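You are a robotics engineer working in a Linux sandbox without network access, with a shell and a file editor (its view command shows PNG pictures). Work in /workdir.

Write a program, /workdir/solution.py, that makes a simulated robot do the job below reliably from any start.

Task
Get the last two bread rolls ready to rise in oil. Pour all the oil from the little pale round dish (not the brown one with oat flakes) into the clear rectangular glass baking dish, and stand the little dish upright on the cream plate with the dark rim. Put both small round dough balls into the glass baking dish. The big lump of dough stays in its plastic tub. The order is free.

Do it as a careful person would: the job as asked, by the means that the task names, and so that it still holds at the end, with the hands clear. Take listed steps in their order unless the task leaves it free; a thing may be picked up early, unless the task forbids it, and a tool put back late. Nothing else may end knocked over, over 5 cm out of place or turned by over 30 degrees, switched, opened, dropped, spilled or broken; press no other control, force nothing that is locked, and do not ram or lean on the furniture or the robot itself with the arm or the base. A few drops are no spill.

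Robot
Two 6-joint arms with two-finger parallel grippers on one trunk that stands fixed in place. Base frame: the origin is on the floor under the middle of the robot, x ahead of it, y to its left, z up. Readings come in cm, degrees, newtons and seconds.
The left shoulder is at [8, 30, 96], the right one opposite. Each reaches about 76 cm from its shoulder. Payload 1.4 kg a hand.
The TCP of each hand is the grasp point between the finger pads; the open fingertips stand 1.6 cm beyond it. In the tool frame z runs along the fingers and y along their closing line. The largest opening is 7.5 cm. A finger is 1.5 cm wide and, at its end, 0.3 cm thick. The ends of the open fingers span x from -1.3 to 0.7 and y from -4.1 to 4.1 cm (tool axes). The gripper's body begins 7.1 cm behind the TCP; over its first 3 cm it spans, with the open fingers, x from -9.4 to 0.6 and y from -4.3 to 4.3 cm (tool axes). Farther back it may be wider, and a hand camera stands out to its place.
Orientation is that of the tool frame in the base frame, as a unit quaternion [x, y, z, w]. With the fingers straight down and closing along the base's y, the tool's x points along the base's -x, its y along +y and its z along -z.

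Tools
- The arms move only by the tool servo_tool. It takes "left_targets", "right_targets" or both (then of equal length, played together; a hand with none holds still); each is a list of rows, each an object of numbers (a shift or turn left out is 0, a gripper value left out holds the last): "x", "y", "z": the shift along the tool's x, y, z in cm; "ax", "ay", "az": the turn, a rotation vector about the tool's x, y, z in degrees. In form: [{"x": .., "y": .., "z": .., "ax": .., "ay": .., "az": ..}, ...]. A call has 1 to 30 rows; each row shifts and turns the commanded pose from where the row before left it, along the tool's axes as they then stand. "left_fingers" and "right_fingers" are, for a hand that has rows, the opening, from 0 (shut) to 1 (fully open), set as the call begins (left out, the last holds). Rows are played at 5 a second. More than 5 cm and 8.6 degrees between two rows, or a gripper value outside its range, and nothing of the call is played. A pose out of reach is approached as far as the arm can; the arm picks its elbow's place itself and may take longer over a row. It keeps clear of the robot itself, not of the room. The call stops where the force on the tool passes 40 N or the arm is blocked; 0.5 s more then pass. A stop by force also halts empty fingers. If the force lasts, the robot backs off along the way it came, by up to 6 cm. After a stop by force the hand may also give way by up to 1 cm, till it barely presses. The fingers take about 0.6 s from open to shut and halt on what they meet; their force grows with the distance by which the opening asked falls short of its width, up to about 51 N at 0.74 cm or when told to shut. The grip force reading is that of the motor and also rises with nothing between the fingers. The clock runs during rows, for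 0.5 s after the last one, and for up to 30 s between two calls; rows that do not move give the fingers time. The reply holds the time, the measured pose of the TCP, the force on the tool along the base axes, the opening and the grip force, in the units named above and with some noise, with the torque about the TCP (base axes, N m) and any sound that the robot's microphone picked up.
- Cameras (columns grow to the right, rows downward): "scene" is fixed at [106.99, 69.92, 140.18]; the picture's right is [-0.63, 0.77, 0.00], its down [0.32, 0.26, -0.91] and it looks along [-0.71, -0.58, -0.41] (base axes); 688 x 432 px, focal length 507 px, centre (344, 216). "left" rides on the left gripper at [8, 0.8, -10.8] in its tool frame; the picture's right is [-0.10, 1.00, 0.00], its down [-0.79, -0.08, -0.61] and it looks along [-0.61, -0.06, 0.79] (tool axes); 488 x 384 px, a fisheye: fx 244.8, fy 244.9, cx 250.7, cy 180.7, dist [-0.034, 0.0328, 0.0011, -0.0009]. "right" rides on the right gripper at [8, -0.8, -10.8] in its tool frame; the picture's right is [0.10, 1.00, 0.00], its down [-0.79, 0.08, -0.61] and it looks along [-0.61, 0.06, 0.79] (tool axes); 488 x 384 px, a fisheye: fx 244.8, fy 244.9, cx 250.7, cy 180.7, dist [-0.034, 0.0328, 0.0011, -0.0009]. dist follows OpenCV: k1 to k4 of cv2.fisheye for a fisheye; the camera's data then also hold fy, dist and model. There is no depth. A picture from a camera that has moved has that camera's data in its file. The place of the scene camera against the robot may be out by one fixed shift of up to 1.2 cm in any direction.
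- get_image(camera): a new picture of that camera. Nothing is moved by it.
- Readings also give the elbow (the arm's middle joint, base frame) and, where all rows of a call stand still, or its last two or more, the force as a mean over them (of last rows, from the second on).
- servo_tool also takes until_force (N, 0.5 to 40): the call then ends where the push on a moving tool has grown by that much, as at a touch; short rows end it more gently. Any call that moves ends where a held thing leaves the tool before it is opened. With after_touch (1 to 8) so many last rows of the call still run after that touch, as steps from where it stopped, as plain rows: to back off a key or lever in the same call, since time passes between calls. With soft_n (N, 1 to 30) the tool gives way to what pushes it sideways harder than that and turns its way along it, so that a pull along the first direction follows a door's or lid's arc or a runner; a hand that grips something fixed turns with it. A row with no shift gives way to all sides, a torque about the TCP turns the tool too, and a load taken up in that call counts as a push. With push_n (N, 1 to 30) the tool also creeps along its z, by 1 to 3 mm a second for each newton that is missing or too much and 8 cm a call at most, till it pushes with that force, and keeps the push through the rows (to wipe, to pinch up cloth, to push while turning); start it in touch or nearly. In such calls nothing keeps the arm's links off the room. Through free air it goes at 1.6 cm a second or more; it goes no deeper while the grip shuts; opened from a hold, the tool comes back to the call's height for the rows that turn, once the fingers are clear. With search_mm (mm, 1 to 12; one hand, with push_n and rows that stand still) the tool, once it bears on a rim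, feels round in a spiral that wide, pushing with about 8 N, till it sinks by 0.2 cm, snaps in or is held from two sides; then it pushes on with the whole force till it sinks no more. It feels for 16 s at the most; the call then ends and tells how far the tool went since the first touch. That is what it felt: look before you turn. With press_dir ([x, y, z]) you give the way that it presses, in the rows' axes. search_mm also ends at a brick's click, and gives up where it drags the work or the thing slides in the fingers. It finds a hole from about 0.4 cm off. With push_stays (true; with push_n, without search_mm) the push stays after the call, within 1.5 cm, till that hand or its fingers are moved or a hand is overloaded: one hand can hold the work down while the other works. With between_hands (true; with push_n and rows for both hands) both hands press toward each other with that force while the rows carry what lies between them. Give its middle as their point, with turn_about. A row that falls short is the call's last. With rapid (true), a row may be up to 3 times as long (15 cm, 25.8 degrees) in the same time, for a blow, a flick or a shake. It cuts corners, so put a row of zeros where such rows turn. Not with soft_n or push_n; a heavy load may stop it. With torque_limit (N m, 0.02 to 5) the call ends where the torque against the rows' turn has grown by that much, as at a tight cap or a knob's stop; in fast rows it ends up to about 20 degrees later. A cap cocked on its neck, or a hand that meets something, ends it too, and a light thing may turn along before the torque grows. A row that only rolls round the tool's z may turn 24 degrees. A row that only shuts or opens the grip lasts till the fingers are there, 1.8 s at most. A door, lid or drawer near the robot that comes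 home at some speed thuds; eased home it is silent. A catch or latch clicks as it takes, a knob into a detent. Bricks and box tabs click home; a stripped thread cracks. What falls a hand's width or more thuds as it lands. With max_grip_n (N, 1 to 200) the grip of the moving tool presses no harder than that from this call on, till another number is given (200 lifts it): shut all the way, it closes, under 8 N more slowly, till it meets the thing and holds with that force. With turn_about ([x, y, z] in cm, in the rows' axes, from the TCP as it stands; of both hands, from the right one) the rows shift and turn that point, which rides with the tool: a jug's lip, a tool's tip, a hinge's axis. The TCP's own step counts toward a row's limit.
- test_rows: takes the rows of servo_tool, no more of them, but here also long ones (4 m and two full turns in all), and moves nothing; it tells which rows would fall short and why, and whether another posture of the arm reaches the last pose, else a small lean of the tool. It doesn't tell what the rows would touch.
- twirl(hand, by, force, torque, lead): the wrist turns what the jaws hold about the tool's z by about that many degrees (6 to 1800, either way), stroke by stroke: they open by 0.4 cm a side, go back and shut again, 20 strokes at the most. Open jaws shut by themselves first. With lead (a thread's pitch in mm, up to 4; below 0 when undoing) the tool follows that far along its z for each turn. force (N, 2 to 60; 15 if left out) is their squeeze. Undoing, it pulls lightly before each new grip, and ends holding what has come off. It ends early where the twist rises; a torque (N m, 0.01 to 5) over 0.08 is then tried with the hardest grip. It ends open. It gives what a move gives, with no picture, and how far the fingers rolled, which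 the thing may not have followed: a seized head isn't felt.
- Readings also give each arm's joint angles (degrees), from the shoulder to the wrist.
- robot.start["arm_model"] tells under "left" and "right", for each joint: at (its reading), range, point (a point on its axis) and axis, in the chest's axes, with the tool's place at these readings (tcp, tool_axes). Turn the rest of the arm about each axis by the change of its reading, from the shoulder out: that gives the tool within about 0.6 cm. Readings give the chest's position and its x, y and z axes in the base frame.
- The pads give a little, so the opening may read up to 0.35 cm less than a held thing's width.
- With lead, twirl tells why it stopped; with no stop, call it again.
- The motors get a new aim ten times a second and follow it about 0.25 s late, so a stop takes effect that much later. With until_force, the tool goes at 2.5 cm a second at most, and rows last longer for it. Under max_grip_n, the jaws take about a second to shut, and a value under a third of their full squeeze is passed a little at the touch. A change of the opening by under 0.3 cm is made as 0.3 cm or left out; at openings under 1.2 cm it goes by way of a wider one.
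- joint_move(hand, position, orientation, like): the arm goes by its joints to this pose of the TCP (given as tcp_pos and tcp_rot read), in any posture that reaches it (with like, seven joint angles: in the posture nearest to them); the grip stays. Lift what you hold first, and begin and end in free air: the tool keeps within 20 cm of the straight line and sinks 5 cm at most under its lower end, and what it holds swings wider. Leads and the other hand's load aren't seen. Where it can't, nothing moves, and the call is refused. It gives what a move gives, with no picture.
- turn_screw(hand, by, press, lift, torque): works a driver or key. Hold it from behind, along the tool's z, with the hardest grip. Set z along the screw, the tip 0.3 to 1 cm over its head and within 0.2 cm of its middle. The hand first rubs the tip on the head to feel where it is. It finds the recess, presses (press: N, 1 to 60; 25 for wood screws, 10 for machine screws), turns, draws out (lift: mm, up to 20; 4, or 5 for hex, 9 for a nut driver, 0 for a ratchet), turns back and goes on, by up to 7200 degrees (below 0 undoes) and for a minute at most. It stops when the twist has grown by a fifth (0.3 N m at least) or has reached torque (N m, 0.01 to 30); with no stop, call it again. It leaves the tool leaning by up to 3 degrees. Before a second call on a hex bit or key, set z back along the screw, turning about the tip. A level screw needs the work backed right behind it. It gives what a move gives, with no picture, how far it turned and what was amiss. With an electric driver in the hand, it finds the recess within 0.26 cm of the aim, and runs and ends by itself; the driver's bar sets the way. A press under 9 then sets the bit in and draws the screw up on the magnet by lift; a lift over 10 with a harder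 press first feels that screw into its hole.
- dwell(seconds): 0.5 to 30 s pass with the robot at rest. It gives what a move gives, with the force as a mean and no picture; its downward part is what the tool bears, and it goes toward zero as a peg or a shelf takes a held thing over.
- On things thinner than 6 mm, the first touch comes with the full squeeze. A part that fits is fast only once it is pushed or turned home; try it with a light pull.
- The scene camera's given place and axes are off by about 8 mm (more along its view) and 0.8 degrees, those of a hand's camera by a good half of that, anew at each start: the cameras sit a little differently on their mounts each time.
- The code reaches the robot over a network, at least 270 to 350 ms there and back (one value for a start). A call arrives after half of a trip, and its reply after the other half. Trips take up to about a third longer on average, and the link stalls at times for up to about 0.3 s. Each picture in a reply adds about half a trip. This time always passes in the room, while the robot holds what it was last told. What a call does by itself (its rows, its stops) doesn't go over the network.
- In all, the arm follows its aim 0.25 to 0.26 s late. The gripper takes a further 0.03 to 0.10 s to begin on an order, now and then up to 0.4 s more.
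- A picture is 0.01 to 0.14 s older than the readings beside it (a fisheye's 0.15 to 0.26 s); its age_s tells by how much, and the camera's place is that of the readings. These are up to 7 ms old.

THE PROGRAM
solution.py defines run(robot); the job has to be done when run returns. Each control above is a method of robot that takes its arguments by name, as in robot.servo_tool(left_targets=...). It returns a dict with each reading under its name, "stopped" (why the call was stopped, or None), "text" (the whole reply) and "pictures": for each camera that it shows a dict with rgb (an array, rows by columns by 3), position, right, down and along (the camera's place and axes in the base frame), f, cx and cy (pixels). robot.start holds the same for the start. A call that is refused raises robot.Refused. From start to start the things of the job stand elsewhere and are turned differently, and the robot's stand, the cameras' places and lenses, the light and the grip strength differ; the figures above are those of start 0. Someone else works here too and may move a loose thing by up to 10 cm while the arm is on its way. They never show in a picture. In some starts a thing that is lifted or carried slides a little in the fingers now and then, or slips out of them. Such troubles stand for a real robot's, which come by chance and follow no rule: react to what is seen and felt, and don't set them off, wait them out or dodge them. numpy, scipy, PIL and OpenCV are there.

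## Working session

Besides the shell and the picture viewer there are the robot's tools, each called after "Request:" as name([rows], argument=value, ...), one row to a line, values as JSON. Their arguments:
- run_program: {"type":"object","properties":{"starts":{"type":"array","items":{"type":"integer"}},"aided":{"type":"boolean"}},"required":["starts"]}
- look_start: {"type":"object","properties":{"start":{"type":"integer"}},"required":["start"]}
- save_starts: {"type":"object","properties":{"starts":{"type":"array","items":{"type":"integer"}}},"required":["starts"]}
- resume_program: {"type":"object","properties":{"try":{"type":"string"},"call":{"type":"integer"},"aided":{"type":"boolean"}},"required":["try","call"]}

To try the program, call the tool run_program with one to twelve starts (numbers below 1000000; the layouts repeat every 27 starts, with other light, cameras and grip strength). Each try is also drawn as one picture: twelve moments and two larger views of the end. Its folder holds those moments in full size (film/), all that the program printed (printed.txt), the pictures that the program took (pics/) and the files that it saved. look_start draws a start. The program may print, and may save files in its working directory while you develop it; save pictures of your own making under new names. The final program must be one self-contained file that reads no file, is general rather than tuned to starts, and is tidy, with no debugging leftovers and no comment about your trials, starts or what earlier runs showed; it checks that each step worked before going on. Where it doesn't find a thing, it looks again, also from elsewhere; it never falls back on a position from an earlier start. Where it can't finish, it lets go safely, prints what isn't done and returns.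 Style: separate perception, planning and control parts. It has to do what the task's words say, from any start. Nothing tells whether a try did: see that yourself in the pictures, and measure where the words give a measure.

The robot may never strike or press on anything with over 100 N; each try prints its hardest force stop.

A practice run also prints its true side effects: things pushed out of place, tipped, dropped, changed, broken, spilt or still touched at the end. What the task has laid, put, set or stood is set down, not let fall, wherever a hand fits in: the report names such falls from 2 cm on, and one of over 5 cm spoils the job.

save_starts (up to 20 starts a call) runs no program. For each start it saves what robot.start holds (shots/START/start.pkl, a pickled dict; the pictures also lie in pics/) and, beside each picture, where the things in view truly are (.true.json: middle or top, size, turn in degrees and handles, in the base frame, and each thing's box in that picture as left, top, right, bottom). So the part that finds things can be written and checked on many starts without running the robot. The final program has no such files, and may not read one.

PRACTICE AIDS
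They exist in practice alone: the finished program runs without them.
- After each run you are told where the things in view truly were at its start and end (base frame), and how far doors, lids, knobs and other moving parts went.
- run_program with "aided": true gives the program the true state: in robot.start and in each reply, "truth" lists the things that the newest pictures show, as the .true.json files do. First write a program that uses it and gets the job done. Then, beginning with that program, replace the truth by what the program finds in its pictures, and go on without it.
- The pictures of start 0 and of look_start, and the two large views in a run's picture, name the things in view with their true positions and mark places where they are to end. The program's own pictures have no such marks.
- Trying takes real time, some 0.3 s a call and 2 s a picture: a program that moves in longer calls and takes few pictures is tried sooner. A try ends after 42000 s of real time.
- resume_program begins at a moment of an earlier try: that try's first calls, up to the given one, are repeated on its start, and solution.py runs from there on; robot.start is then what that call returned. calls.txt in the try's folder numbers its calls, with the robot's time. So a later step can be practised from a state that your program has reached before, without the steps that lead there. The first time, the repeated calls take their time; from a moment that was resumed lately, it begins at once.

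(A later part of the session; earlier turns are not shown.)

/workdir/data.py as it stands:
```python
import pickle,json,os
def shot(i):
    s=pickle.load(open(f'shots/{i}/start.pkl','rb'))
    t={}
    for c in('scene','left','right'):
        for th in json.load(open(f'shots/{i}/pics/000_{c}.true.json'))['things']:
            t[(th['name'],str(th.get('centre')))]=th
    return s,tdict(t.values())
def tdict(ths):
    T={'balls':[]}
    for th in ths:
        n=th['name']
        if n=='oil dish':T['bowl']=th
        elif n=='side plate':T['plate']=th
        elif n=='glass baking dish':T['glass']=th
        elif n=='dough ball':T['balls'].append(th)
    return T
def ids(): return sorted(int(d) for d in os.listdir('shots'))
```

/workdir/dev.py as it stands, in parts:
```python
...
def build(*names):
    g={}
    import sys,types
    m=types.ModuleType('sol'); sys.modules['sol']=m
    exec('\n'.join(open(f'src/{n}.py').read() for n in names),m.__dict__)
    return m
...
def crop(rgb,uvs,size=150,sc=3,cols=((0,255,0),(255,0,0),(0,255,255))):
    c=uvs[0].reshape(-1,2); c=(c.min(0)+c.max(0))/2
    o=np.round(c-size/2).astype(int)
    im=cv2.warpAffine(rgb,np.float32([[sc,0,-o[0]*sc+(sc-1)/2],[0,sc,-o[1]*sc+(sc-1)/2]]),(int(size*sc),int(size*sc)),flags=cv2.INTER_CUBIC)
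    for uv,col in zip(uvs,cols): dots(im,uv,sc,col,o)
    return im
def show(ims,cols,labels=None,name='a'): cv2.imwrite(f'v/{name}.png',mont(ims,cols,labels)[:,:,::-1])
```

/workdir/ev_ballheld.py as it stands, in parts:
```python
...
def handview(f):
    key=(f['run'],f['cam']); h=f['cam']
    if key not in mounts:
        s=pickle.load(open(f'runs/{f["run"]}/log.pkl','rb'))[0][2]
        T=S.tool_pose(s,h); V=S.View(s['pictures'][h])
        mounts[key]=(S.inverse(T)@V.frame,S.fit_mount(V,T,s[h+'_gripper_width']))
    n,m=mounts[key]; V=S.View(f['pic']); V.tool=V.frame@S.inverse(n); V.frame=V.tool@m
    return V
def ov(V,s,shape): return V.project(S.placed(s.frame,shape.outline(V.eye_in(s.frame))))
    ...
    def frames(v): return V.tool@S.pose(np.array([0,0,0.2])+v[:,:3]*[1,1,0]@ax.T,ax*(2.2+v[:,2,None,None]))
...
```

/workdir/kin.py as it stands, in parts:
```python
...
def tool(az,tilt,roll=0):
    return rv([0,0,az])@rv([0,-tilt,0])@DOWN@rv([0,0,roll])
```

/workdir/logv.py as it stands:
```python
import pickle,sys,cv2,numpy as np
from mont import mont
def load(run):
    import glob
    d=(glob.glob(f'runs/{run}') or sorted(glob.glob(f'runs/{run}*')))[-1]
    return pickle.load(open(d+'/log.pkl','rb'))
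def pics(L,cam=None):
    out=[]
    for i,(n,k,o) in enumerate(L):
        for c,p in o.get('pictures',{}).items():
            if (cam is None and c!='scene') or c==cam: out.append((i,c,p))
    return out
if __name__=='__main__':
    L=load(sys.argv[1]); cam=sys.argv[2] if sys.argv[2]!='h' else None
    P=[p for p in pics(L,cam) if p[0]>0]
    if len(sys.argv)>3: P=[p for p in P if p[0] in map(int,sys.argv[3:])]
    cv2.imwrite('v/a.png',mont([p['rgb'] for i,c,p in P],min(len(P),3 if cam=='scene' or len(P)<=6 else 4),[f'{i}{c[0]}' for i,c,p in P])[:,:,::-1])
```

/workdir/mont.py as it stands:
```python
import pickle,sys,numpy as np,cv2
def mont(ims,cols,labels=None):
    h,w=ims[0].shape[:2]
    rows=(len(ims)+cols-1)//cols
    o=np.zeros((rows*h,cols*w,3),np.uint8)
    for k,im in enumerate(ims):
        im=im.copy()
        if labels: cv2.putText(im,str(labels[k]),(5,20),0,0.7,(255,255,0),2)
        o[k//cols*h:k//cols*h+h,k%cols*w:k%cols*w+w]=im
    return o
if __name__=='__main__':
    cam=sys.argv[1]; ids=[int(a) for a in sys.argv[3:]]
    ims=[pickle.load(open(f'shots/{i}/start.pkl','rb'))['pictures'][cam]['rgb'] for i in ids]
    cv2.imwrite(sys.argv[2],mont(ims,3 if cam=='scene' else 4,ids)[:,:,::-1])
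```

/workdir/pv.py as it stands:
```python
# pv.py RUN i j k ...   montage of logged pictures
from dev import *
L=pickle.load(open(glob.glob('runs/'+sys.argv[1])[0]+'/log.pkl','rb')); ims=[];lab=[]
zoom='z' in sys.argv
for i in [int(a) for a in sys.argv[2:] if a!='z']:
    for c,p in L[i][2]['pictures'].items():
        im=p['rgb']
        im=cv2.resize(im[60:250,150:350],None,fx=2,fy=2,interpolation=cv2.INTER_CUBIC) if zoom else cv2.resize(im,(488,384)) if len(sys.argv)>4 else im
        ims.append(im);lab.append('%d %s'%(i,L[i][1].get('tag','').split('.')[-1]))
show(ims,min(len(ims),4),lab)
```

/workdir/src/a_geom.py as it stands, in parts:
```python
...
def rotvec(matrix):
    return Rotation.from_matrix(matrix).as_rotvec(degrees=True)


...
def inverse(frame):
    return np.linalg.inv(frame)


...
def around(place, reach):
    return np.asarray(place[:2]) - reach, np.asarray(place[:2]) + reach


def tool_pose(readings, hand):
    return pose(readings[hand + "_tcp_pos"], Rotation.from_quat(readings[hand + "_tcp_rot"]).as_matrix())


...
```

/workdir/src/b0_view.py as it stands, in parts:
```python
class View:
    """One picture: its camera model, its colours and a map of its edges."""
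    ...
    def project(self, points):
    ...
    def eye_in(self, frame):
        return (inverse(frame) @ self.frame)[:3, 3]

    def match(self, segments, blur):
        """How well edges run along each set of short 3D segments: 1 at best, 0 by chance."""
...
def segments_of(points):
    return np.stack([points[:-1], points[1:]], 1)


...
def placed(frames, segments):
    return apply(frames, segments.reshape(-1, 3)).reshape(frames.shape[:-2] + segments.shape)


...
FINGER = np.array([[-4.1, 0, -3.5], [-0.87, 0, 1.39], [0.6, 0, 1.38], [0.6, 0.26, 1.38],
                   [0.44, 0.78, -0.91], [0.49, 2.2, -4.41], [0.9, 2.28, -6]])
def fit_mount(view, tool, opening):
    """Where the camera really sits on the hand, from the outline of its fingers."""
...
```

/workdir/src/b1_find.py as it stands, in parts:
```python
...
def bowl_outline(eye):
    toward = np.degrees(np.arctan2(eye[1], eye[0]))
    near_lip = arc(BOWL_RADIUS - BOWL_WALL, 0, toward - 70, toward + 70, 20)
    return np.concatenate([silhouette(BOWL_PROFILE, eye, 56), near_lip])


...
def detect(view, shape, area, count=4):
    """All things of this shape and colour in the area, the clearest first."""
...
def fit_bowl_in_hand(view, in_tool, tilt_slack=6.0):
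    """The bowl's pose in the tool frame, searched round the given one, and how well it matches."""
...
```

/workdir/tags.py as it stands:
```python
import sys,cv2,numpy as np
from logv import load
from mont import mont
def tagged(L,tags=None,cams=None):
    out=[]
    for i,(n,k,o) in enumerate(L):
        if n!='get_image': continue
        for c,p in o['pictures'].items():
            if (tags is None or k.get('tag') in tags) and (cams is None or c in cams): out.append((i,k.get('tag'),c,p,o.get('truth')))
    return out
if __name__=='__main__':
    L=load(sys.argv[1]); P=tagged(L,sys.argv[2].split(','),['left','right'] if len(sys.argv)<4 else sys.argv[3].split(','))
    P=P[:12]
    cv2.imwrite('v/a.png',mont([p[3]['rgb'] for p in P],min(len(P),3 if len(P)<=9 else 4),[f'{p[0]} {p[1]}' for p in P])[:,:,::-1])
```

View /workdir/v/a.png

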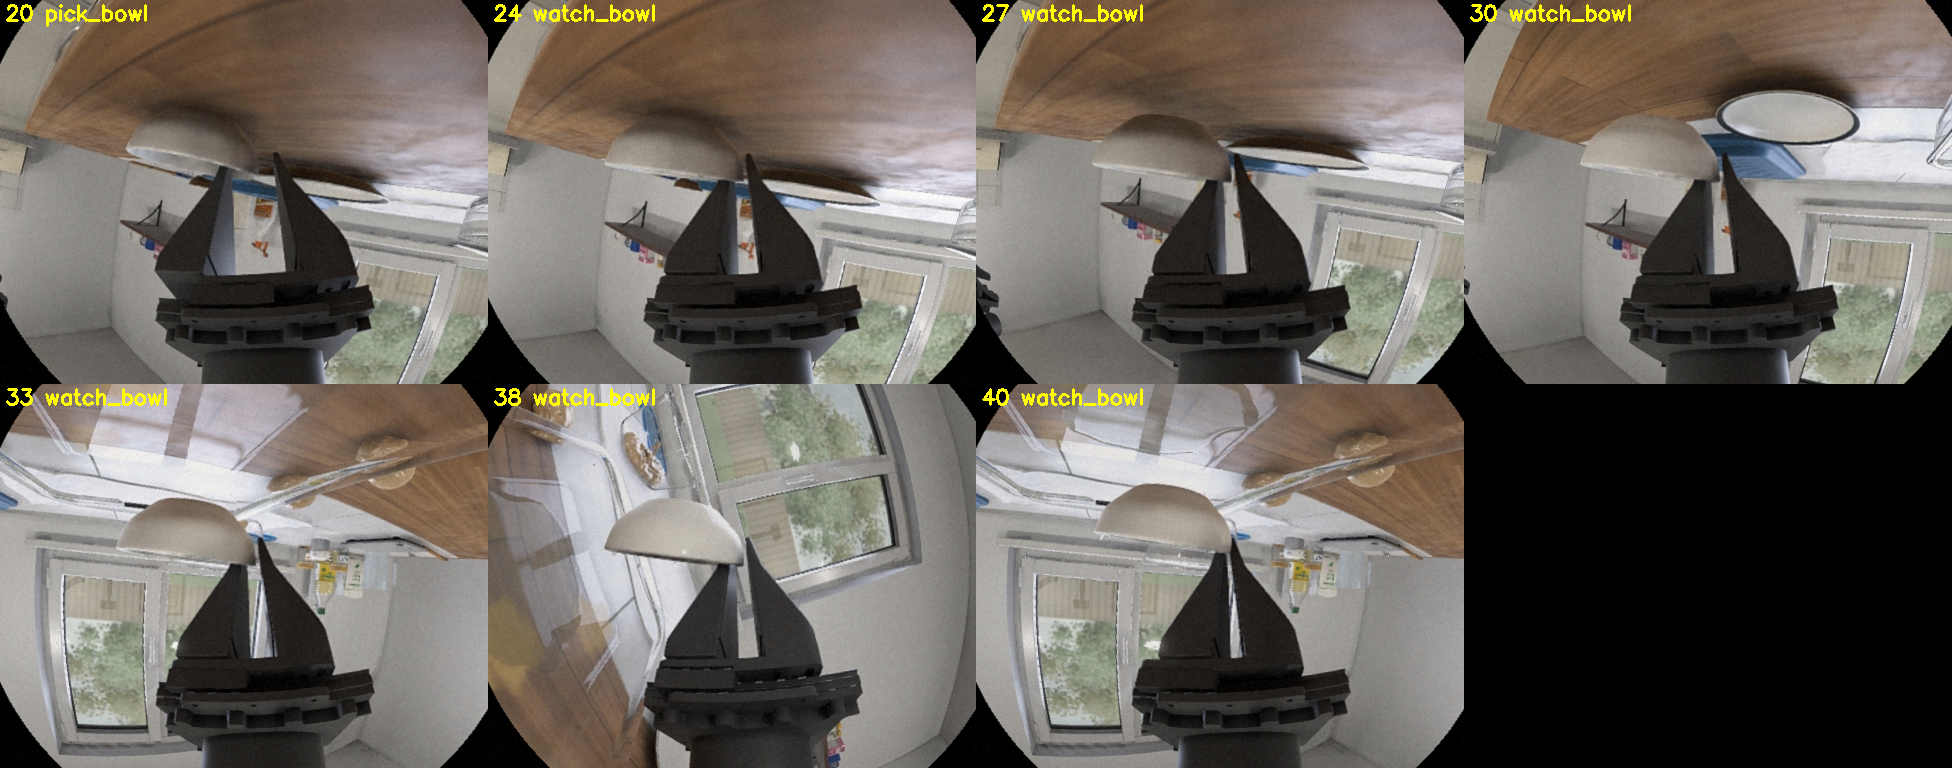

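```bash
cd /workdir && sed -e 's/_run_code\.//' runs/013_start3/dbg.txt | cut -c1-250 | head -75
```

```text
  left t=2.3 aim [ 28.  46. 112.] lag [-0.23 -0.04 -0.42] [ 0.3  0.7 -0.4] open 7.50 F [-2.3, -2.6, -5.5] 
  right t=5.2 aim [ 28. -46. 112.] lag [-0.08  0.05  0.06] [-0.2  0.2 -0.3] open 7.50 F [-0.9, 3.5, -3.1] 
PIC #3 scene do_oil.search dough [43.0, 40.9, 91.5]|dough [55.9, 41.1, 91.5]|glass [46.2, 20.5, 92.7]|oil d [36.1, -14.0, 91.5]|side  [57.0, -5.0, 90.9]
detect plate scene [('0.91*', [56.6, -5.3, 0.0]), ('0.42c', [52.9, 19.5, 0.0]), ('0.40c', [73.7, 60.4, 0.0]), ('0.38c', [39.8, 20.1, 0.0])]
  right t=11.4 aim [ 48.49  -9.24 109.  ] lag [-0.01 -0.33  0.39] [-0.  -0.2 -0.4] open 7.50 F [0.3, 0.9, 0.6] 
PIC #5 right do_oil.search.look_down_on dough [43.0, 40.9, 91.5]|dough [55.9, 41.1, 91.5]|glass [46.2, 20.5, 92.7]|oil d [36.1, -14.0, 91.5]|side  [57.0, -5.0, 90.9]
detect plate hand [('0.91*', [57.3, -4.6, 0.0]), ('0.91', [57.3, -4.6, 0.0]), ('0.91', [57.3, -4.6, 0.0]), ('0.91', [57.3, -4.6, 0.0])] [-0.86  0.06] [57.54 -4.59 91.77]
PIC #6 scene do_oil.search.anchor dough [43.0, 40.9, 91.5]|dough [55.9, 41.1, 91.5]|glass [46.2, 20.5, 92.7]|oil d [36.1, -14.0, 91.5]|side  [57.0, -5.0, 90.9]
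detect plate scene [('0.92*', [56.6, -5.3, 0.0]), ('0.92', [56.6, -5.3, 0.0])]
scene error [ 0.22  0.05 -0.03 -0.07  0.31 -0.07]
PIC #7 scene do_oil.search dough [43.0, 40.9, 91.5]|dough [55.9, 41.1, 91.5]|glass [46.2, 20.5, 92.7]|oil d [36.1, -14.0, 91.5]|side  [57.0, -5.0, 90.9]
detect oil dish scene [('0.84*', [35.7, -13.7, 0.0]), ('0.49c', [56.3, 31.2, 0.0]), ('0.49c', [30.1, 16.9, 0.0]), ('0.41c', [54.3, 18.5, 0.0])]
  right t=17.2 aim [ 27.84 -18.01 109.  ] lag [0.3  0.2  0.11] [ 0.5 -0.3  0. ] open 7.50 F [2.0, 1.1, 3.4] 
PIC #9 right do_oil.search.look_down_on dough [43.0, 40.9, 91.5]|dough [55.9, 41.1, 91.5]|glass [46.2, 20.5, 92.7]|oil d [36.1, -14.0, 91.5]|side  [57.0, -5.0, 90.9]
detect oil dish hand [('0.86*', [35.9, -13.6, 0.0]), ('0.86', [35.9, -13.7, 0.0]), ('0.24c', [19.1, -15.4, 0.0]), ('0.23c', [43.7, -27.7, 0.0])] [-1.66  0.71] [ 36.35 -13.82  93.29]
PIC #10 scene do_oil.search.anchor dough [43.0, 40.9, 91.5]|dough [55.9, 41.1, 91.5]|glass [46.2, 20.5, 92.7]|oil d [36.1, -14.0, 91.5]|side  [57.0, -5.0, 90.9]
detect oil dish scene [('0.85*', [35.7, -13.7, 0.0]), ('0.27c', [30.6, -5.8, 0.0])]
scene error [ 0.23  0.06 -0.01 -0.09  0.32 -0.08]
PIC #11 scene do_oil.glance dough [43.0, 40.9, 91.5]|dough [55.9, 41.1, 91.5]|glass [46.2, 20.5, 92.7]|oil d [36.1, -14.0, 91.5]|side  [57.0, -5.0, 90.9]
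detect glass dish scene [('0.70*', [46.2, 20.8, -2.7]), ('0.70', [46.1, 20.8, -2.5]), ('0.70', [46.1, 20.8, -2.6])]
detect plate scene [('0.92*', [57.1, -4.8, 0.0]), ('0.92', [57.1, -4.8, 0.0]), ('0.92', [57.1, -4.8, 0.0])]
ratings {('left', -1): 14.0, ('left', 1): 14.1, ('right', -1): 14.1, ('right', 1): 14.0}
  right t=24.4 aim [ 28. -46. 112.] lag [-0.1   0.04 -0.18] [-0.   0.1  0.2] open 7.50 F [-1.1, 3.3, -3.2] 
  left t=31.3 aim [39.07 -8.99 98.75] lag [ 0.16 -0.02  0.69] [-0.3 -0.8  0.5] open 2.63 F [3.0, -1.8, 2.8] 
PIC #14 left do_oil.pick_bowl.spot dough [43.0, 40.9, 91.5]|dough [55.9, 41.1, 91.5]|glass [46.2, 20.5, 92.7]|oil d [36.1, -14.0, 91.5]|side  [57.0, -5.0, 90.9]
detect oil dish hand [('0.64*', [35.9, -18.1, 0.0]), ('0.64', [35.9, -18.1, 0.0])] [-0.4   1.45] [ 35.95 -18.28  92.77]
PIC #15 scene do_oil.pick_bowl.anchor dough [43.0, 40.9, 91.5]|dough [55.9, 41.1, 91.5]|glass [46.2, 20.5, 92.7]|oil d [36.1, -14.0, 91.5]|side  [57.0, -5.0, 90.9]
detect oil dish scene [('0.84*', [35.8, -13.6, 0.0]), ('0.27c', [30.7, -20.7, 0.0])]
scene error [-0.1   0.16 -0.44 -0.36 -0.41 -0.28]
PIC #16 scene do_oil.pick_bowl.glance dough [43.0, 40.9, 91.5]|dough [55.9, 41.1, 91.5]|glass [46.2, 20.5, 92.7]|oil d [36.1, -14.0, 91.5]|side  [57.0, -5.0, 90.9]
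detect glass dish scene [('0.73*', [46.3, 19.2, -2.0]), ('0.73', [46.3, 19.1, -2.0]), ('0.73', [46.3, 19.1, -2.0])]
detect plate scene [('0.91*', [57.4, -6.3, 0.0]), ('0.91', [57.4, -6.3, 0.0]), ('0.31c', [41.1, 1.9, 0.0])]
ratings {('left', -1): 14.0, ('left', 1): 14.1, ('right', -1): 14.1, ('right', 1): 14.0}
  left t=35.7 aim [ 39.29 -13.63  98.75] lag [ 0.08 -0.01  0.66] [-0.4 -0.5  0.2] open 2.63 F [0.4, 0.3, 1.4] 
PIC #18 left do_oil.pick_bowl.spot dough [43.0, 40.9, 91.5]|dough [55.9, 41.1, 91.5]|glass [46.2, 20.5, 92.7]|oil d [36.1, -14.0, 91.5]|side  [57.0, -5.0, 90.9]
detect oil dish hand [('0.61*', [35.8, -16.9, 0.0]), ('0.60', [35.9, -16.9, 0.0])] [-1.05  3.56] [ 35.96 -17.28  92.34]
PIC #19 scene do_oil.pick_bowl.anchor dough [43.0, 40.9, 91.5]|dough [55.9, 41.1, 91.5]|glass [46.2, 20.5, 92.7]|oil d [36.1, -14.0, 91.5]|side  [57.0, -5.0, 90.9]
detect oil dish scene [('0.76*', [36.3, -15.4, 0.0]), ('0.28c', [31.1, -22.3, 0.0])]
scene error [-0.28  0.16 -0.59 -0.38 -1.17 -0.26]
PIC #20 scene do_oil.pick_bowl.glance dough [43.0, 40.9, 91.5]|dough [55.9, 41.1, 91.5]|glass [46.2, 20.5, 92.7]|oil d [36.1, -14.0, 91.5]|side  [57.0, -5.0, 90.9]
detect glass dish scene [('0.73*', [45.9, 17.9, -1.6]), ('0.73', [45.9, 17.9, -1.6]), ('0.73', [45.9, 17.9, -1.6])]
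detect plate scene [('0.91*', [57.0, -7.4, 0.0]), ('0.91', [57.0, -7.4, 0.0]), ('0.30c', [40.6, 0.7, 0.0])]
  left t=40.3 aim [ 38.73 -13.36  94.36] lag [ 0.18 -0.22 -0.11] [ 0.  -0.4  0. ] open 2.63 F [3.3, -3.0, 0.1] 
  left t=41.8 aim [ 38.64 -13.15  95.13] lag [ 0.14 -0.19 -0.58] [ 0.5 -0.3 -0. ] open 2.63 F [-0.1, -1.5, -1.8] 
  left t=43.1 aim [ 38.67 -13.18  95.61] lag [-0.07 -0.02 -0.97] [ 1.   0.4 -0.2] open 2.63 F [1.5, -3.5, -0.2] 
PIC #24 left do_oil.pick_bowl dough [43.0, 40.9, 91.5]|dough [55.9, 41.1, 91.5]|glass [46.2, 20.5, 92.7]|oil d [36.6, -14.0, 91.5]|side  [57.0, -5.0, 90.9]
bowl in hand 0.32 [-0.95  0.12  0.82 -0.06 -2.55]
MISHAP the oil dish has moved
  left t=52.3 aim [ 28.  46. 112.] lag [-0.04 -0.16 -0.14] [ 0.  -0.2 -0.1] open 2.63 F [-1.2, -2.5, -3.7] 
PIC #27 scene do_oil.search dough [43.0, 40.9, 91.5]|dough [55.9, 41.1, 91.5]|glass [46.2, 20.5, 92.7]|oil d [36.6, -14.0, 91.5]|side  [57.0, -5.0, 90.9]
detect plate scene [('0.91*', [57.0, -7.4, 0.0]), ('0.42c', [53.0, 17.3, 0.0]), ('0.40c', [40.1, 17.3, 0.0]), ('0.34c', [47.5, 17.3, 0.0])]
  right t=58.6 aim [ 48.75 -11.06 109.  ] lag [ 0.01 -0.18  0.41] [ 0.1 -0.4 -0.3] open 7.50 F [-2.1, -1.8, -0.7] 
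PIC #29 right do_oil.search.look_down_on dough [43.0, 40.9, 91.5]|dough [55.9, 41.1, 91.5]|glass [46.2, 20.5, 92.7]|oil d [36.6, -14.0, 91.5]|side  [57.0, -5.0, 90.9]
detect plate hand [('0.93*', [57.3, -4.7, 0.0]), ('0.93', [57.3, -4.7, 0.0]), ('0.93', [57.3, -4.7, 0.0]), ('0.93', [57.3, -4.7, 0.0])] [-0.79 -0.17] [57.53 -4.63 91.71]
PIC #30 scene do_oil.search.anchor dough [43.0, 40.9, 91.5]|dough [55.9, 41.1, 91.5]|glass [46.2, 20.5, 92.7]|oil d [36.6, -14.0, 91.5]|side  [57.0, -5.0, 90.9]
detect plate scene [('0.91*', [57.0, -7.4, 0.0]), ('0.91', [57.0, -7.4, 0.0])]
scene error [-0.15  0.09 -0.81 -0.33 -1.1  -0.51]
PIC #31 scene do_oil.search dough [43.0, 40.9, 91.5]|dough [55.9, 41.1, 91.5]|glass [46.2, 20.5, 92.7]|oil d [36.6, -14.0, 91.5]|side  [57.0, -5.0, 90.9]
detect oil dish scene [('0.88*', [36.3, -16.4, 0.0]), ('0.51c', [29.7, 13.8, 0.0]), ('0.50c', [55.6, 28.7, 0.0]), ('0.44c', [48.9, 29.1, 0.0])]
  right t=64.5 aim [ 28.08 -20.11 109.  ] lag [ 0.31  0.08 -0.06] [ 0.1 -0.3 -0. ] open 7.50 F [1.1, -0.4, 1.1] 
PIC #33 right do_oil.search.look_down_on dough [43.0, 40.9, 91.5]|dough [55.9, 41.1, 91.5]|glass [46.2, 20.5, 92.7]|oil d [36.6, -14.0, 91.5]|side  [57.0, -5.0, 90.9]
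detect oil dish hand [('0.88*', [36.5, -13.5, 0.0]), ('0.33', [48.8, -4.6, 0.0]), ('0.23', [47.2, -15.9, 0.0]), ('0.20c', [43.7, -28.0, 0.0])] [-0.91  1.34] [ 36.73 -13.84  93.38]
PIC #34 scene do_oil.search.anchor dough [43.0, 40.9, 91.5]|dough [55.9, 41.1, 91.5]|glass [46.2, 20.5, 92.7]|oil d [36.6, -14.0, 91.5]|side  [57.0, -5.0, 90.9]
detect oil dish scene [('0.89*', [36.3, -16.4, 0.0]), ('0.26c', [30.5, -9.0, 0.0])]
scene error [-0.06  0.08 -0.79 -0.29 -0.63 -0.51]
PIC #35 scene do_oil.glance dough [43.0, 40.9, 91.5]|dough [55.9, 41.1, 91.5]|glass [46.2, 20.5, 92.7]|oil d [36.6, -14.0, 91.5]|side  [57.0, -5.0, 90.9]
detect glass dish scene [('0.71*', [45.8, 19.0, -1.5]), ('0.71', [45.8, 19.0, -1.5]), ('0.71', [45.8, 19.0, -1.5])]
detect plate scene [('0.92*', [57.2, -6.4, 0.0]), ('0.92', [57.2, -6.4, 0.0]), ('0.92', [57.2, -6.4, 0.0])]
ratings {('left', -1): 14.0, ('left', 1): 14.1, ('right', -1): 14.1, ('right', 1): 14.0}
  right t=70.9 aim [ 28. -46. 112.] lag [-0.15  0.24 -0.02] [0.1 0.  0. ] open 7.50 F [-1.7, 2.1, -6.1] 
  left t=77.7 aim [39.61 -8.79 98.75] lag [0.15 0.23 0.4 ] [ 0.1 -0.6  0.7] open 2.63 F [2.1, -3.0, 2.3] 
PIC #38 left do_oil.pick_bowl.spot dough [43.0, 40.9, 91.5]|dough [55.9, 41.1, 91.5]|glass [46.2, 20.5, 92.7]|oil d [36.6, -14.0, 91.5]|side  [57.0, -5.0, 90.9]
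detect oil dish hand [('0.65*', [36.4, -18.1, 0.0]), ('0.65', [36.4, -18.1, 0.0])] [-0.63  1.03] [ 36.45 -18.23  92.83]
PIC #39 scene do_oil.pick_bowl.anchor dough [43.0, 40.9, 91.5]|dough [55.9, 41.1, 91.5]|glass [46.2, 20.5, 92.7]|oil d [36.6, -14.0, 91.5]|side  [57.0, -5.0, 90.9]
detect oil dish scene [('0.88*', [36.5, -15.6, 0.0]), ('0.28c', [31.1, -22.6, 0.0])]
```

```bash
cd /workdir && cat dev.py ev_ballheld.py | head -90; python pv.py 013_start3 9 14 18 24 38
```

```text
import numpy as np,cv2,glob,pickle,sys
np.set_printoptions(precision=2,suppress=True,linewidth=200)
from logv import load
from tags import tagged
from mont import mont
from data import tdict,shot
def build(*names):
    g={}
    import sys,types
    m=types.ModuleType('sol'); sys.modules['sol']=m
    exec('\n'.join(open(f'src/{n}.py').read() for n in names),m.__dict__)
    return m
def frames(pat,tags=None,cams=None):
    """yields dict per picture with the last readings"""
    for d in sorted(glob.glob(f'runs/{pat}')):
        try: L=pickle.load(open(d+'/log.pkl','rb'))
        except FileNotFoundError: continue
        last=L[0][2]; T={'balls':[]}
        for i,(n,k,o) in enumerate(L):
            if n in('servo_tool','dwell','joint_move'): last=o
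            if n!='get_image': continue
            t=tdict(o.get('truth') or [])
            T=dict(T,**{a:b for a,b in t.items() if a!='balls' or len(b)==2})
            for c,p in o['pictures'].items():
                if (tags is None or k.get('tag') in tags) and (cams is None or c in cams):
                    yield dict(run=d[5:],i=i,tag=k.get('tag'),cam=c,pic=p,T=T,read=last,name=d.split('start')[1]+' '+str(k.get('tag'))+' '+c[0])
def tcp(S,f,hand=None):
    from scipy.spatial.transform import Rotation
    h=hand or f['cam']
    return S.pose(f['read'][h+'_tcp_pos'],Rotation.from_quat(f['read'][h+'_tcp_rot']).as_matrix())
def dots(im,uv,sc=1,col=(0,255,0),off=(0,0)):
    for a,b in (uv-off+0.5)*sc-0.5:
        cv2.line(im,tuple(np.round(a*16).astype(int).tolist()),tuple(np.round((a+(b-a)*0.6)*16).astype(int).tolist()),col,1,cv2.LINE_AA,4)
def crop(rgb,uvs,size=150,sc=3,cols=((0,255,0),(255,0,0),(0,255,255))):
    c=uvs[0].reshape(-1,2); c=(c.min(0)+c.max(0))/2
    o=np.round(c-size/2).astype(int)
    im=cv2.warpAffine(rgb,np.float32([[sc,0,-o[0]*sc+(sc-1)/2],[0,sc,-o[1]*sc+(sc-1)/2]]),(int(size*sc),int(size*sc)),flags=cv2.INTER_CUBIC)
    for uv,col in zip(uvs,cols): dots(im,uv,sc,col,o)
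    return im
def show(ims,cols,labels=None,name='a'): cv2.imwrite(f'v/{name}.png',mont(ims,cols,labels)[:,:,::-1])
from dev import *
S=build('a_geom','b0_view','b1_find'); S.note=lambda *a:None
mounts={}
def handview(f):
    key=(f['run'],f['cam']); h=f['cam']
    if key not in mounts:
        s=pickle.load(open(f'runs/{f["run"]}/log.pkl','rb'))[0][2]
        T=S.tool_pose(s,h); V=S.View(s['pictures'][h])
        mounts[key]=(S.inverse(T)@V.frame,S.fit_mount(V,T,s[h+'_gripper_width']))
    n,m=mounts[key]; V=S.View(f['pic']); V.tool=V.frame@S.inverse(n); V.frame=V.tool@m
    return V
def ov(V,s,shape): return V.project(S.placed(s.frame,shape.outline(V.eye_in(s.frame))))
def fit(V):
    eye=V.eye_in(V.tool); t=S.unit(eye); a=S.unit(np.cross([0,1,0],t)); ax=np.column_stack([a,np.cross(t,a),t])
    o=np.concatenate([S.arc(1,0,-48,48,12),S.arc(1,0,132,228,12)])
    def frames(v): return V.tool@S.pose(np.array([0,0,0.2])+v[:,:3]*[1,1,0]@ax.T,ax*(2.2+v[:,2,None,None]))
    sl=np.array([.6,.25,.15])
    def score(v,b): return V.match(S.placed(frames(v),o),b)-0.02*np.square(v/sl).sum(1)
    v,m=S.climb(score,np.zeros(3),sl,(3.,2.),40); F=frames(v[None])[0]
    pts=np.concatenate([S.arc(r,0,count=24)[:,0] for r in(.25,.45,.65)]); L,c,h=V.colours(S.apply(F,pts))
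    return v,m,np.median(L),np.percentile(L,95)/np.median(L),c,h,V.project(S.placed(F,o))
if __name__=='__main__':
  ims=[];lab=[]
  for f in list(frames('007*',['ball_lifted','ball_over'],['left']))+list(frames('012*',['do_balls.pick_ball'],['left'])):
    if f['read']['left_gripper_width']>5: continue
    V=handview(f); d=min(np.linalg.norm(V.tool[:3,3]-b['centre']) for b in f['T']['balls'])
    r=fit(V); print(f['name'][:16],'HELD' if d<2.6 else '----','%.1f'%d,r[0],np.array(r[1:6]))
    ims.append(crop(V.rgb,[r[6]],130,1.2)); lab.append('%.2f'%r[1])
  show(ims,11,lab)
```

View /workdir/v/a.png

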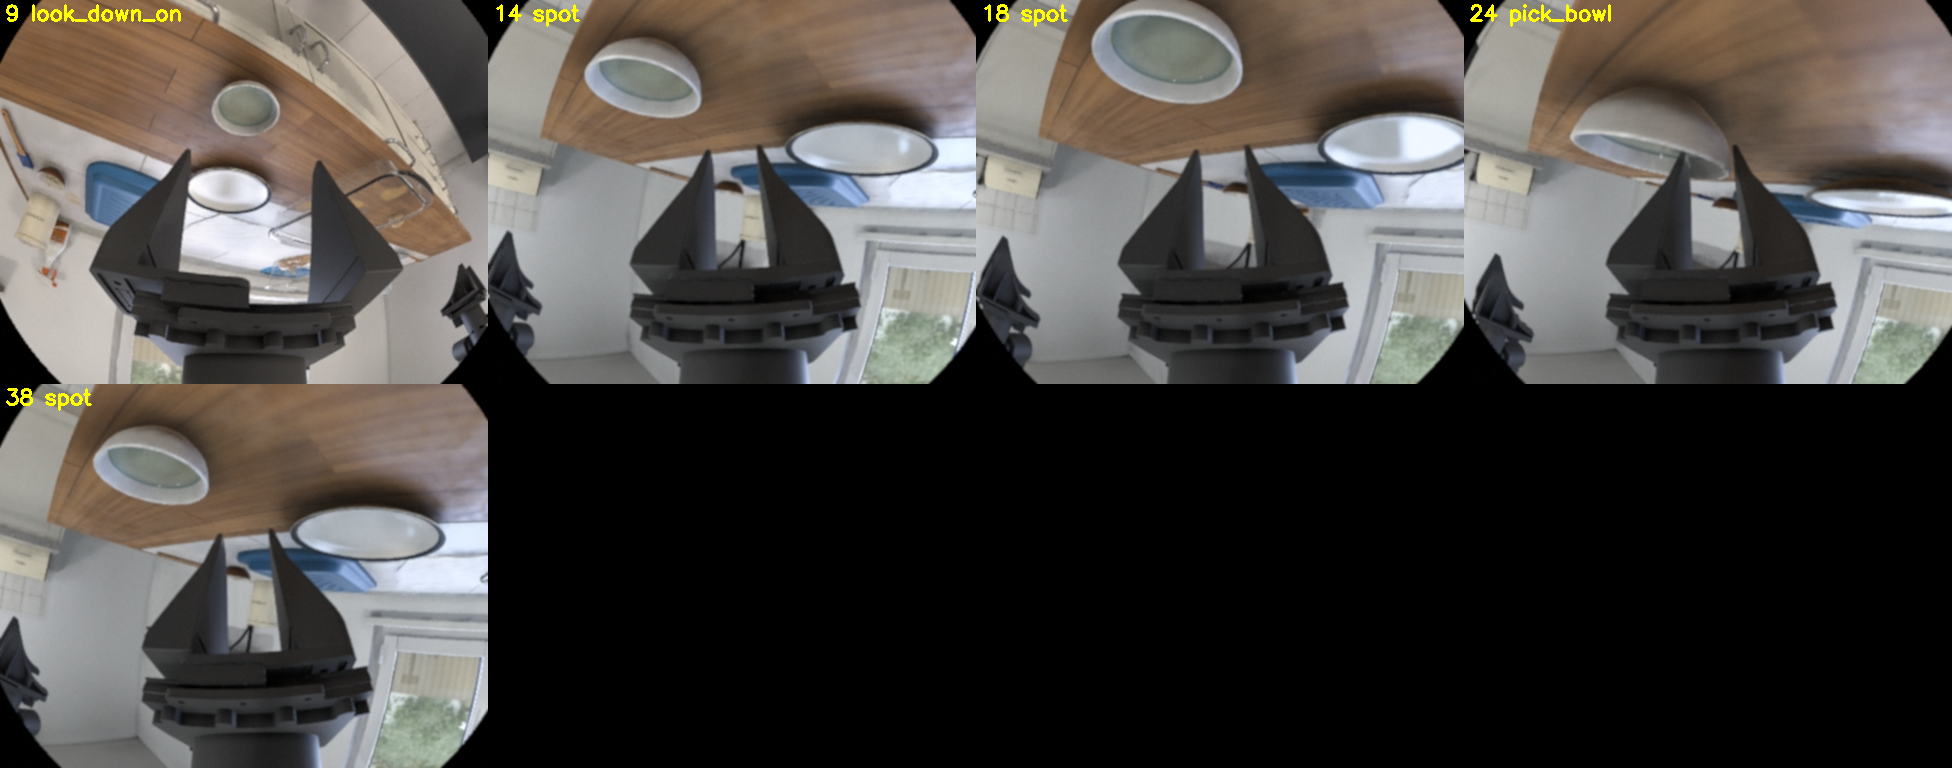

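```bash
cd /workdir && cat data.py | head -30; cat > ev_mount2.py <<'E'
from dev import *
S=build('a_geom','b0_view','b1_find'); S.note=lambda *a:None
def outline(op):
    legs = zip(S.FINGER, S.FINGER[1:], (10, 6, 2, 8, 10, 4))
    finger = np.concatenate([S.segments_of(np.linspace(a, b, count + 1)) for a, b, count in legs]) + [0, op / 2, 0]
    return np.concatenate([finger, finger * [1, -1, 1]])
ims=[];lab=[]
for n in range(40):
    s=pickle.load(open(f'shots/{n}/start.pkl','rb'))
    row=''
    for h in('left','right'):
        T=S.tool_pose(s,h); V=S.View(s['pictures'][h]); op=s[h+'_gripper_width']
        m=S.fit_mount(V,T,op); F=V.frame@S.inverse(m); off=S.inverse(T)@F
        sc=V.match(S.placed(F,outline(op)),1.2)
        row+=' %s %.2f %s %s'%(h[0],sc,off[:3,3],S.rotvec(off[:3,:3]))
        if n==3: ims.append(crop(V.rgb,[V.project(S.placed(F,outline(op))),V.project(S.placed(T,outline(op)))],340,2.5))
    print(n,row)
show(ims,2)
E
python ev_mount2.py
```

```text
import pickle,json,os
def shot(i):
    s=pickle.load(open(f'shots/{i}/start.pkl','rb'))
    t={}
    for c in('scene','left','right'):
        for th in json.load(open(f'shots/{i}/pics/000_{c}.true.json'))['things']:
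            t[(th['name'],str(th.get('centre')))]=th
    return s,tdict(t.values())
def tdict(ths):
    T={'balls':[]}
    for th in ths:
        n=th['name']
        if n=='oil dish':T['bowl']=th
        elif n=='side plate':T['plate']=th
        elif n=='glass baking dish':T['glass']=th
        elif n=='dough ball':T['balls'].append(th)
    return T
def ids(): return sorted(int(d) for d in os.listdir('shots'))
0  l 0.78 [-0.74 -0.31  0.11] [ 0.03  0.24 -0.34] r 0.85 [-0.17 -0.24  0.69] [-0.12  0.33  0.2 ]
1  l 0.81 [ 0.13 -0.03  0.32] [ 0.2   0.44 -0.27] r 0.81 [-0.14  0.14 -0.23] [ 0.25  0.3  -0.25]
2  l 0.75 [-0.1  -0.26 -0.33] [-0.33 -0.21 -0.08] r 0.82 [0.38 0.02 0.19] [0.18 0.02 0.15]
3  l 0.83 [ 0.56 -0.23 -0.06] [ 0.05  0.39 -0.07] r 0.86 [ 0.09  0.34 -0.29] [-0.1   0.4   0.28]
4  l 0.82 [-0.19 -0.2  -0.16] [-0.08  0.2  -0.17] r 0.83 [-0.01  0.1  -0.68] [ 0.54 -0.3  -0.02]
5  l 0.84 [ 0.39 -0.29 -0.91] [-0.45  0.07  0.17] r 0.80 [ 0.38  0.27 -0.37] [-0.02  0.28  0.14]
6  l 0.79 [-0.15 -0.01  0.66] [ 0.18  0.24 -0.35] r 0.82 [ 0.32 -0.1  -0.35] [0.33 0.14 0.04]
7  l 0.80 [ 0.38 -0.38 -0.71] [-0.48  0.13  0.16] r 0.80 [-0.13  0.25  0.33] [ 0.6   0.06 -0.23]
8  l 0.80 [ 0.81  0.36 -0.39] [ 0.13 -0.13  0.04] r 0.86 [ 0.48 -0.02  0.05] [-0.14  0.33  0.3 ]
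9  l 0.81 [-0.64 -0.57  1.08] [-0.25  0.28 -0.09] r 0.86 [ 0.56 -0.41  0.26] [ 0.1   0.43 -0.07]
10  l 0.84 [ 0.1  -0.53 -0.02] [ 0.03  0.4  -0.  ] r 0.83 [ 0.53  0.17 -0.37] [ 0.21 -0.17 -0.1 ]
11  l 0.79 [-0.04  0.18  0.14] [ 0.24  0.32 -0.21] r 0.83 [ 0.22  0.32 -0.99] [ 0.24 -0.11 -0.05]
12  l 0.85 [-0.19 -0.05  0.48] [-0.53 -0.09  0.26] r 0.82 [-0.1  -0.18 -0.14] [ 0.11 -0.29  0.03]
13  l 0.85 [-0.22  0.34  0.22] [-0.31 -0.01 -0.08] r 0.81 [-0.29 -0.01  0.64] [0.16 0.19 0.  ]
14  l 0.80 [-0.1  -0.06  0.26] [-0.38  0.06  0.03] r 0.82 [ 0.17  0.31 -0.18] [-0.38  0.14  0.16]
15  l 0.82 [ 0.01 -0.07  0.28] [ 0.19 -0.   -0.14] r 0.79 [-0.09  0.19  0.63] [0.32 0.12 0.09]
16  l 0.78 [ 0.98 -0.15 -0.48] [ 0.04  0.07 -0.2 ] r 0.83 [ 0.2  -0.31  0.15] [ 0.33 -0.   -0.05]
17  l 0.86 [-0.29 -0.02  0.1 ] [-0.37  0.55 -0.06] r 0.81 [ 0.79  0.3  -0.95] [-0.19 -0.32  0.15]
18  l 0.81 [ 0.47 -0.39 -0.05] [ 0.04  0.23 -0.29] r 0.82 [-0.03  0.09 -0.83] [0.06 0.22 0.19]
19  l 0.80 [ 0.37 -0.12 -0.58] [-0.31 -0.24 -0.07] r 0.83 [-0.52 -0.12  0.25] [0.25 0.23 0.16]
20  l 0.85 [-0.13 -0.23  0.63] [-0.2   0.12  0.08] r 0.83 [0.38 0.03 0.12] [0.38 0.37 0.18]
21  l 0.83 [-0.25  0.37  0.51] [-0.28 -0.01  0.12] r 0.82 [-0.32  0.16  0.64] [0.41 0.25 0.2 ]
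22  l 0.83 [-0.    0.15  0.04] [ 0.17  0.36 -0.44] r 0.83 [ 0.01 -0.23 -0.37] [0.24 0.11 0.12]
23  l 0.82 [-0.02 -0.15  0.1 ] [-0.07  0.13  0.08] r 0.82 [-0.33 -0.61  0.01] [ 0.37 -0.1   0.32]
24  l 0.82 [ 0.27 -0.14  0.36] [-0.25  0.3  -0.02] r 0.82 [-0.3  -0.14  0.4 ] [ 0.25  0.07 -0.04]
25  l 0.80 [-0.23 -0.34  0.04] [ 0.33  0.34 -0.31] r 0.84 [ 0.89 -0.37 -0.35] [ 0.37 -0.26  0.  ]
26  l 0.82 [-0.08  0.58 -0.37] [ 0.28  0.16 -0.08] r 0.82 [-0.02 -0.31 -0.03] [-0.13  0.4   0.3 ]
27  l 0.77 [ 0.34  0.19 -0.56] [-0.01  0.48  0.02] r 0.86 [-0.62  0.38  0.42] [-0.07  0.18  0.18]
28  l 0.82 [-0.59  0.23 -0.13] [ 0.11  0.2  -0.74] r 0.79 [0.04 0.17 0.49] [ 0.18 -0.33 -0.15]
29  l 0.79 [ 0.   -0.38  0.47] [-0.09  0.17 -0.12] r 0.81 [-0.41  0.26  0.17] [0.3  0.07 0.22]
30  l 0.85 [ 0.6   0.68 -0.47] [-0.34  0.19 -0.14] r 0.86 [-0.27 -0.07 -0.25] [0.4  0.12 0.16]
31  l 0.84 [-0.87 -0.8   0.69] [-0.25  0.01 -0.18] r 0.83 [-0.5   0.23 -0.05] [0.39 0.23 0.17]
32  l 0.83 [-0.33 -0.13 -0.04] [-0.34 -0.2  -0.07] r 0.80 [-0.4   0.04  0.58] [0.03 0.2  0.12]
33  l 0.82 [-0.39 -0.06  0.51] [-0.27  0.37 -0.22] r 0.81 [ 0.49  0.31 -0.11] [-0.16  0.06  0.15]
34  l 0.84 [-0.05  0.18 -0.33] [ 0.02  0.15 -0.17] r 0.81 [ 0.18 -0.36  0.89] [0.12 0.38 0.09]
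35  l 0.77 [-0.53 -0.57  0.54] [-0.34  0.43  0.04] r 0.86 [-0.18  0.04 -0.27] [-0.21  0.15  0.18]
36  l 0.84 [-0.73  0.09  0.2 ] [-0.2   0.24 -0.11] r 0.86 [ 0.2  -0.59 -0.58] [0.45 0.12 0.26]
37  l 0.83 [0.31 0.3  0.22] [-0.02  0.22 -0.07] r 0.85 [ 0.71 -0.39 -1.1 ] [ 0.57  0.19 -0.29]
38  l 0.82 [-0.16 -0.26  0.95] [-0.21  0.18 -0.11] r 0.82 [-0.55 -0.1   0.79] [0.13 0.03 0.16]
39  l 0.85 [-0.6  -0.05  0.16] [-0.16  0.09  0.05] r 0.83 [ 0.56 -0.19 -0.58] [0.08 0.13 0.13]
```

View /workdir/v/a.png

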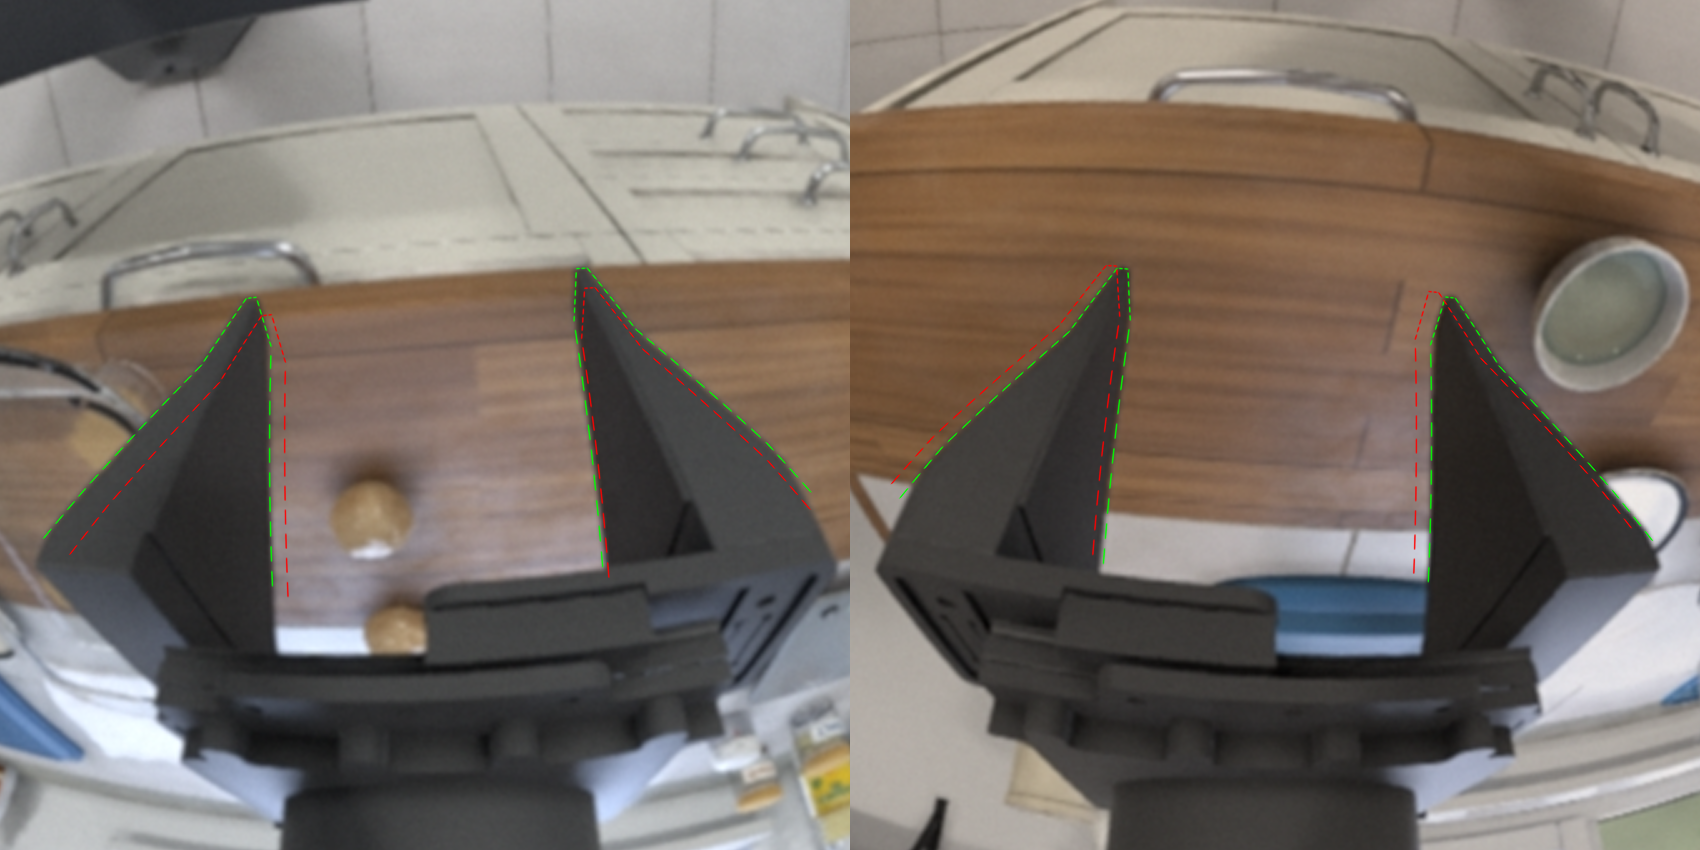

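```bash
cd /workdir && cat > t1.py <<'E'
from ev_ballheld import *
import dataclasses
ims=[]
for f in frames('013_start3'):
    if f['i'] in (14,18,38):
        V=handview(f); tb=np.array(f['T']['bowl']['centre'])
        s=S.detect(V,S.BOWL,S.around(tb,8),2)[0]
        # free 5-dof fit
        F=s.frame.copy()
        for k in range(3):
            it,m=S.fit_bowl_in_hand(V,S.inverse(V.tool)@F,8.0); F=V.tool@it
        print(f['i'],tb,s.place,'%.2f'%s.match,s.frame[:3,3],s.frame[:2,2]*57.3,'free %.2f'%m,F[:3,3],F[:2,2]*57.3,'tool',V.tool[:3,3])
        ims.append(crop(V.rgb,[ov(V,s,S.BOWL),V.project(S.placed(F,S.bowl_outline(V.eye_in(F))))],190,3))
        print([ (x.place,x.match) for x in S.detect(V,S.PLATE,S.around([57,-5],8),2)])
show(ims,3)
E
python t1.py; python - <<'E'
import pickle,numpy as np
L=pickle.load(open('/workdir/runs/013_start3/log.pkl','rb'))
print(L[13][2]['text'][:1500])
E
```

```text
14 [ 36.1 -14.   91.5] [ 35.89 -18.16   0.  ] 0.65 [ 35.95 -18.32  92.75] [-0.59  1.46] free 0.65 [ 35.95 -18.31  92.75] [-0.52  1.51] tool [39.15 -9.01 99.38]
[(array([56.3 , -6.98,  0.  ]), 0.7191420615502053)]
18 [ 36.1 -14.   91.5] [ 35.88 -16.88   0.  ] 0.61 [ 35.96 -17.28  92.35] [-0.69  3.63] free 0.62 [ 35.98 -17.33  92.3 ] [-0.83  3.99] tool [ 39.35 -13.68  99.44]
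[(array([57.66, -7.59,  0.  ]), 0.661125936275129)]
38 [ 36.6 -14.   91.5] [ 36.37 -18.11   0.  ] 0.65 [ 36.44 -18.21  92.84] [-0.7   0.96] free 0.65 [ 36.46 -18.25  92.83] [-0.67  1.07] tool [39.71 -8.62 99.17]
[(array([56.42, -6.92,  0.  ]), 0.7159579981914063)]
time_s: 31.3
left_tcp_pos: [39.23, -9.01, 99.44]
left_tcp_rot: [0.268, 0.875, -0.244, 0.322]
left_wrist_force: [3.0, -1.8, 2.8]
left_moment: [0.1, 0.06, 0.01]
left_gripper_width: 2.63
left_grasp_force: 0.1
left_joint angles: [46.5, 20.7, 0.0, 87.6, 24.3, 84.3, 14.9]
left_elbow: [13.8, 21.82, 120.71]
right_tcp_pos: [27.9, -45.98, 111.85]
right_tcp_rot: [0.037, 0.975, -0.037, 0.215]
right_wrist_force: [-1.0, 2.3, -3.6]
right_moment: [0.0, -0.01, -0.04]
right_gripper_width: 7.5
right_grasp_force: 0.0
right_joint angles: [-37.9, -5.1, 0.0, 77.1, 85.0, 79.2, -31.4]
right_elbow: [5.69, -29.79, 122.28]
left joints allow a turn about the tool's z of: [130.0, -100.0]
chest position: [-0.01, 0.0, 96.01]
chest axes: [[1.0, 0.0, 0.0], [0.0, 1.0, 0.0], [0.0, 0.0, 1.0]]
```

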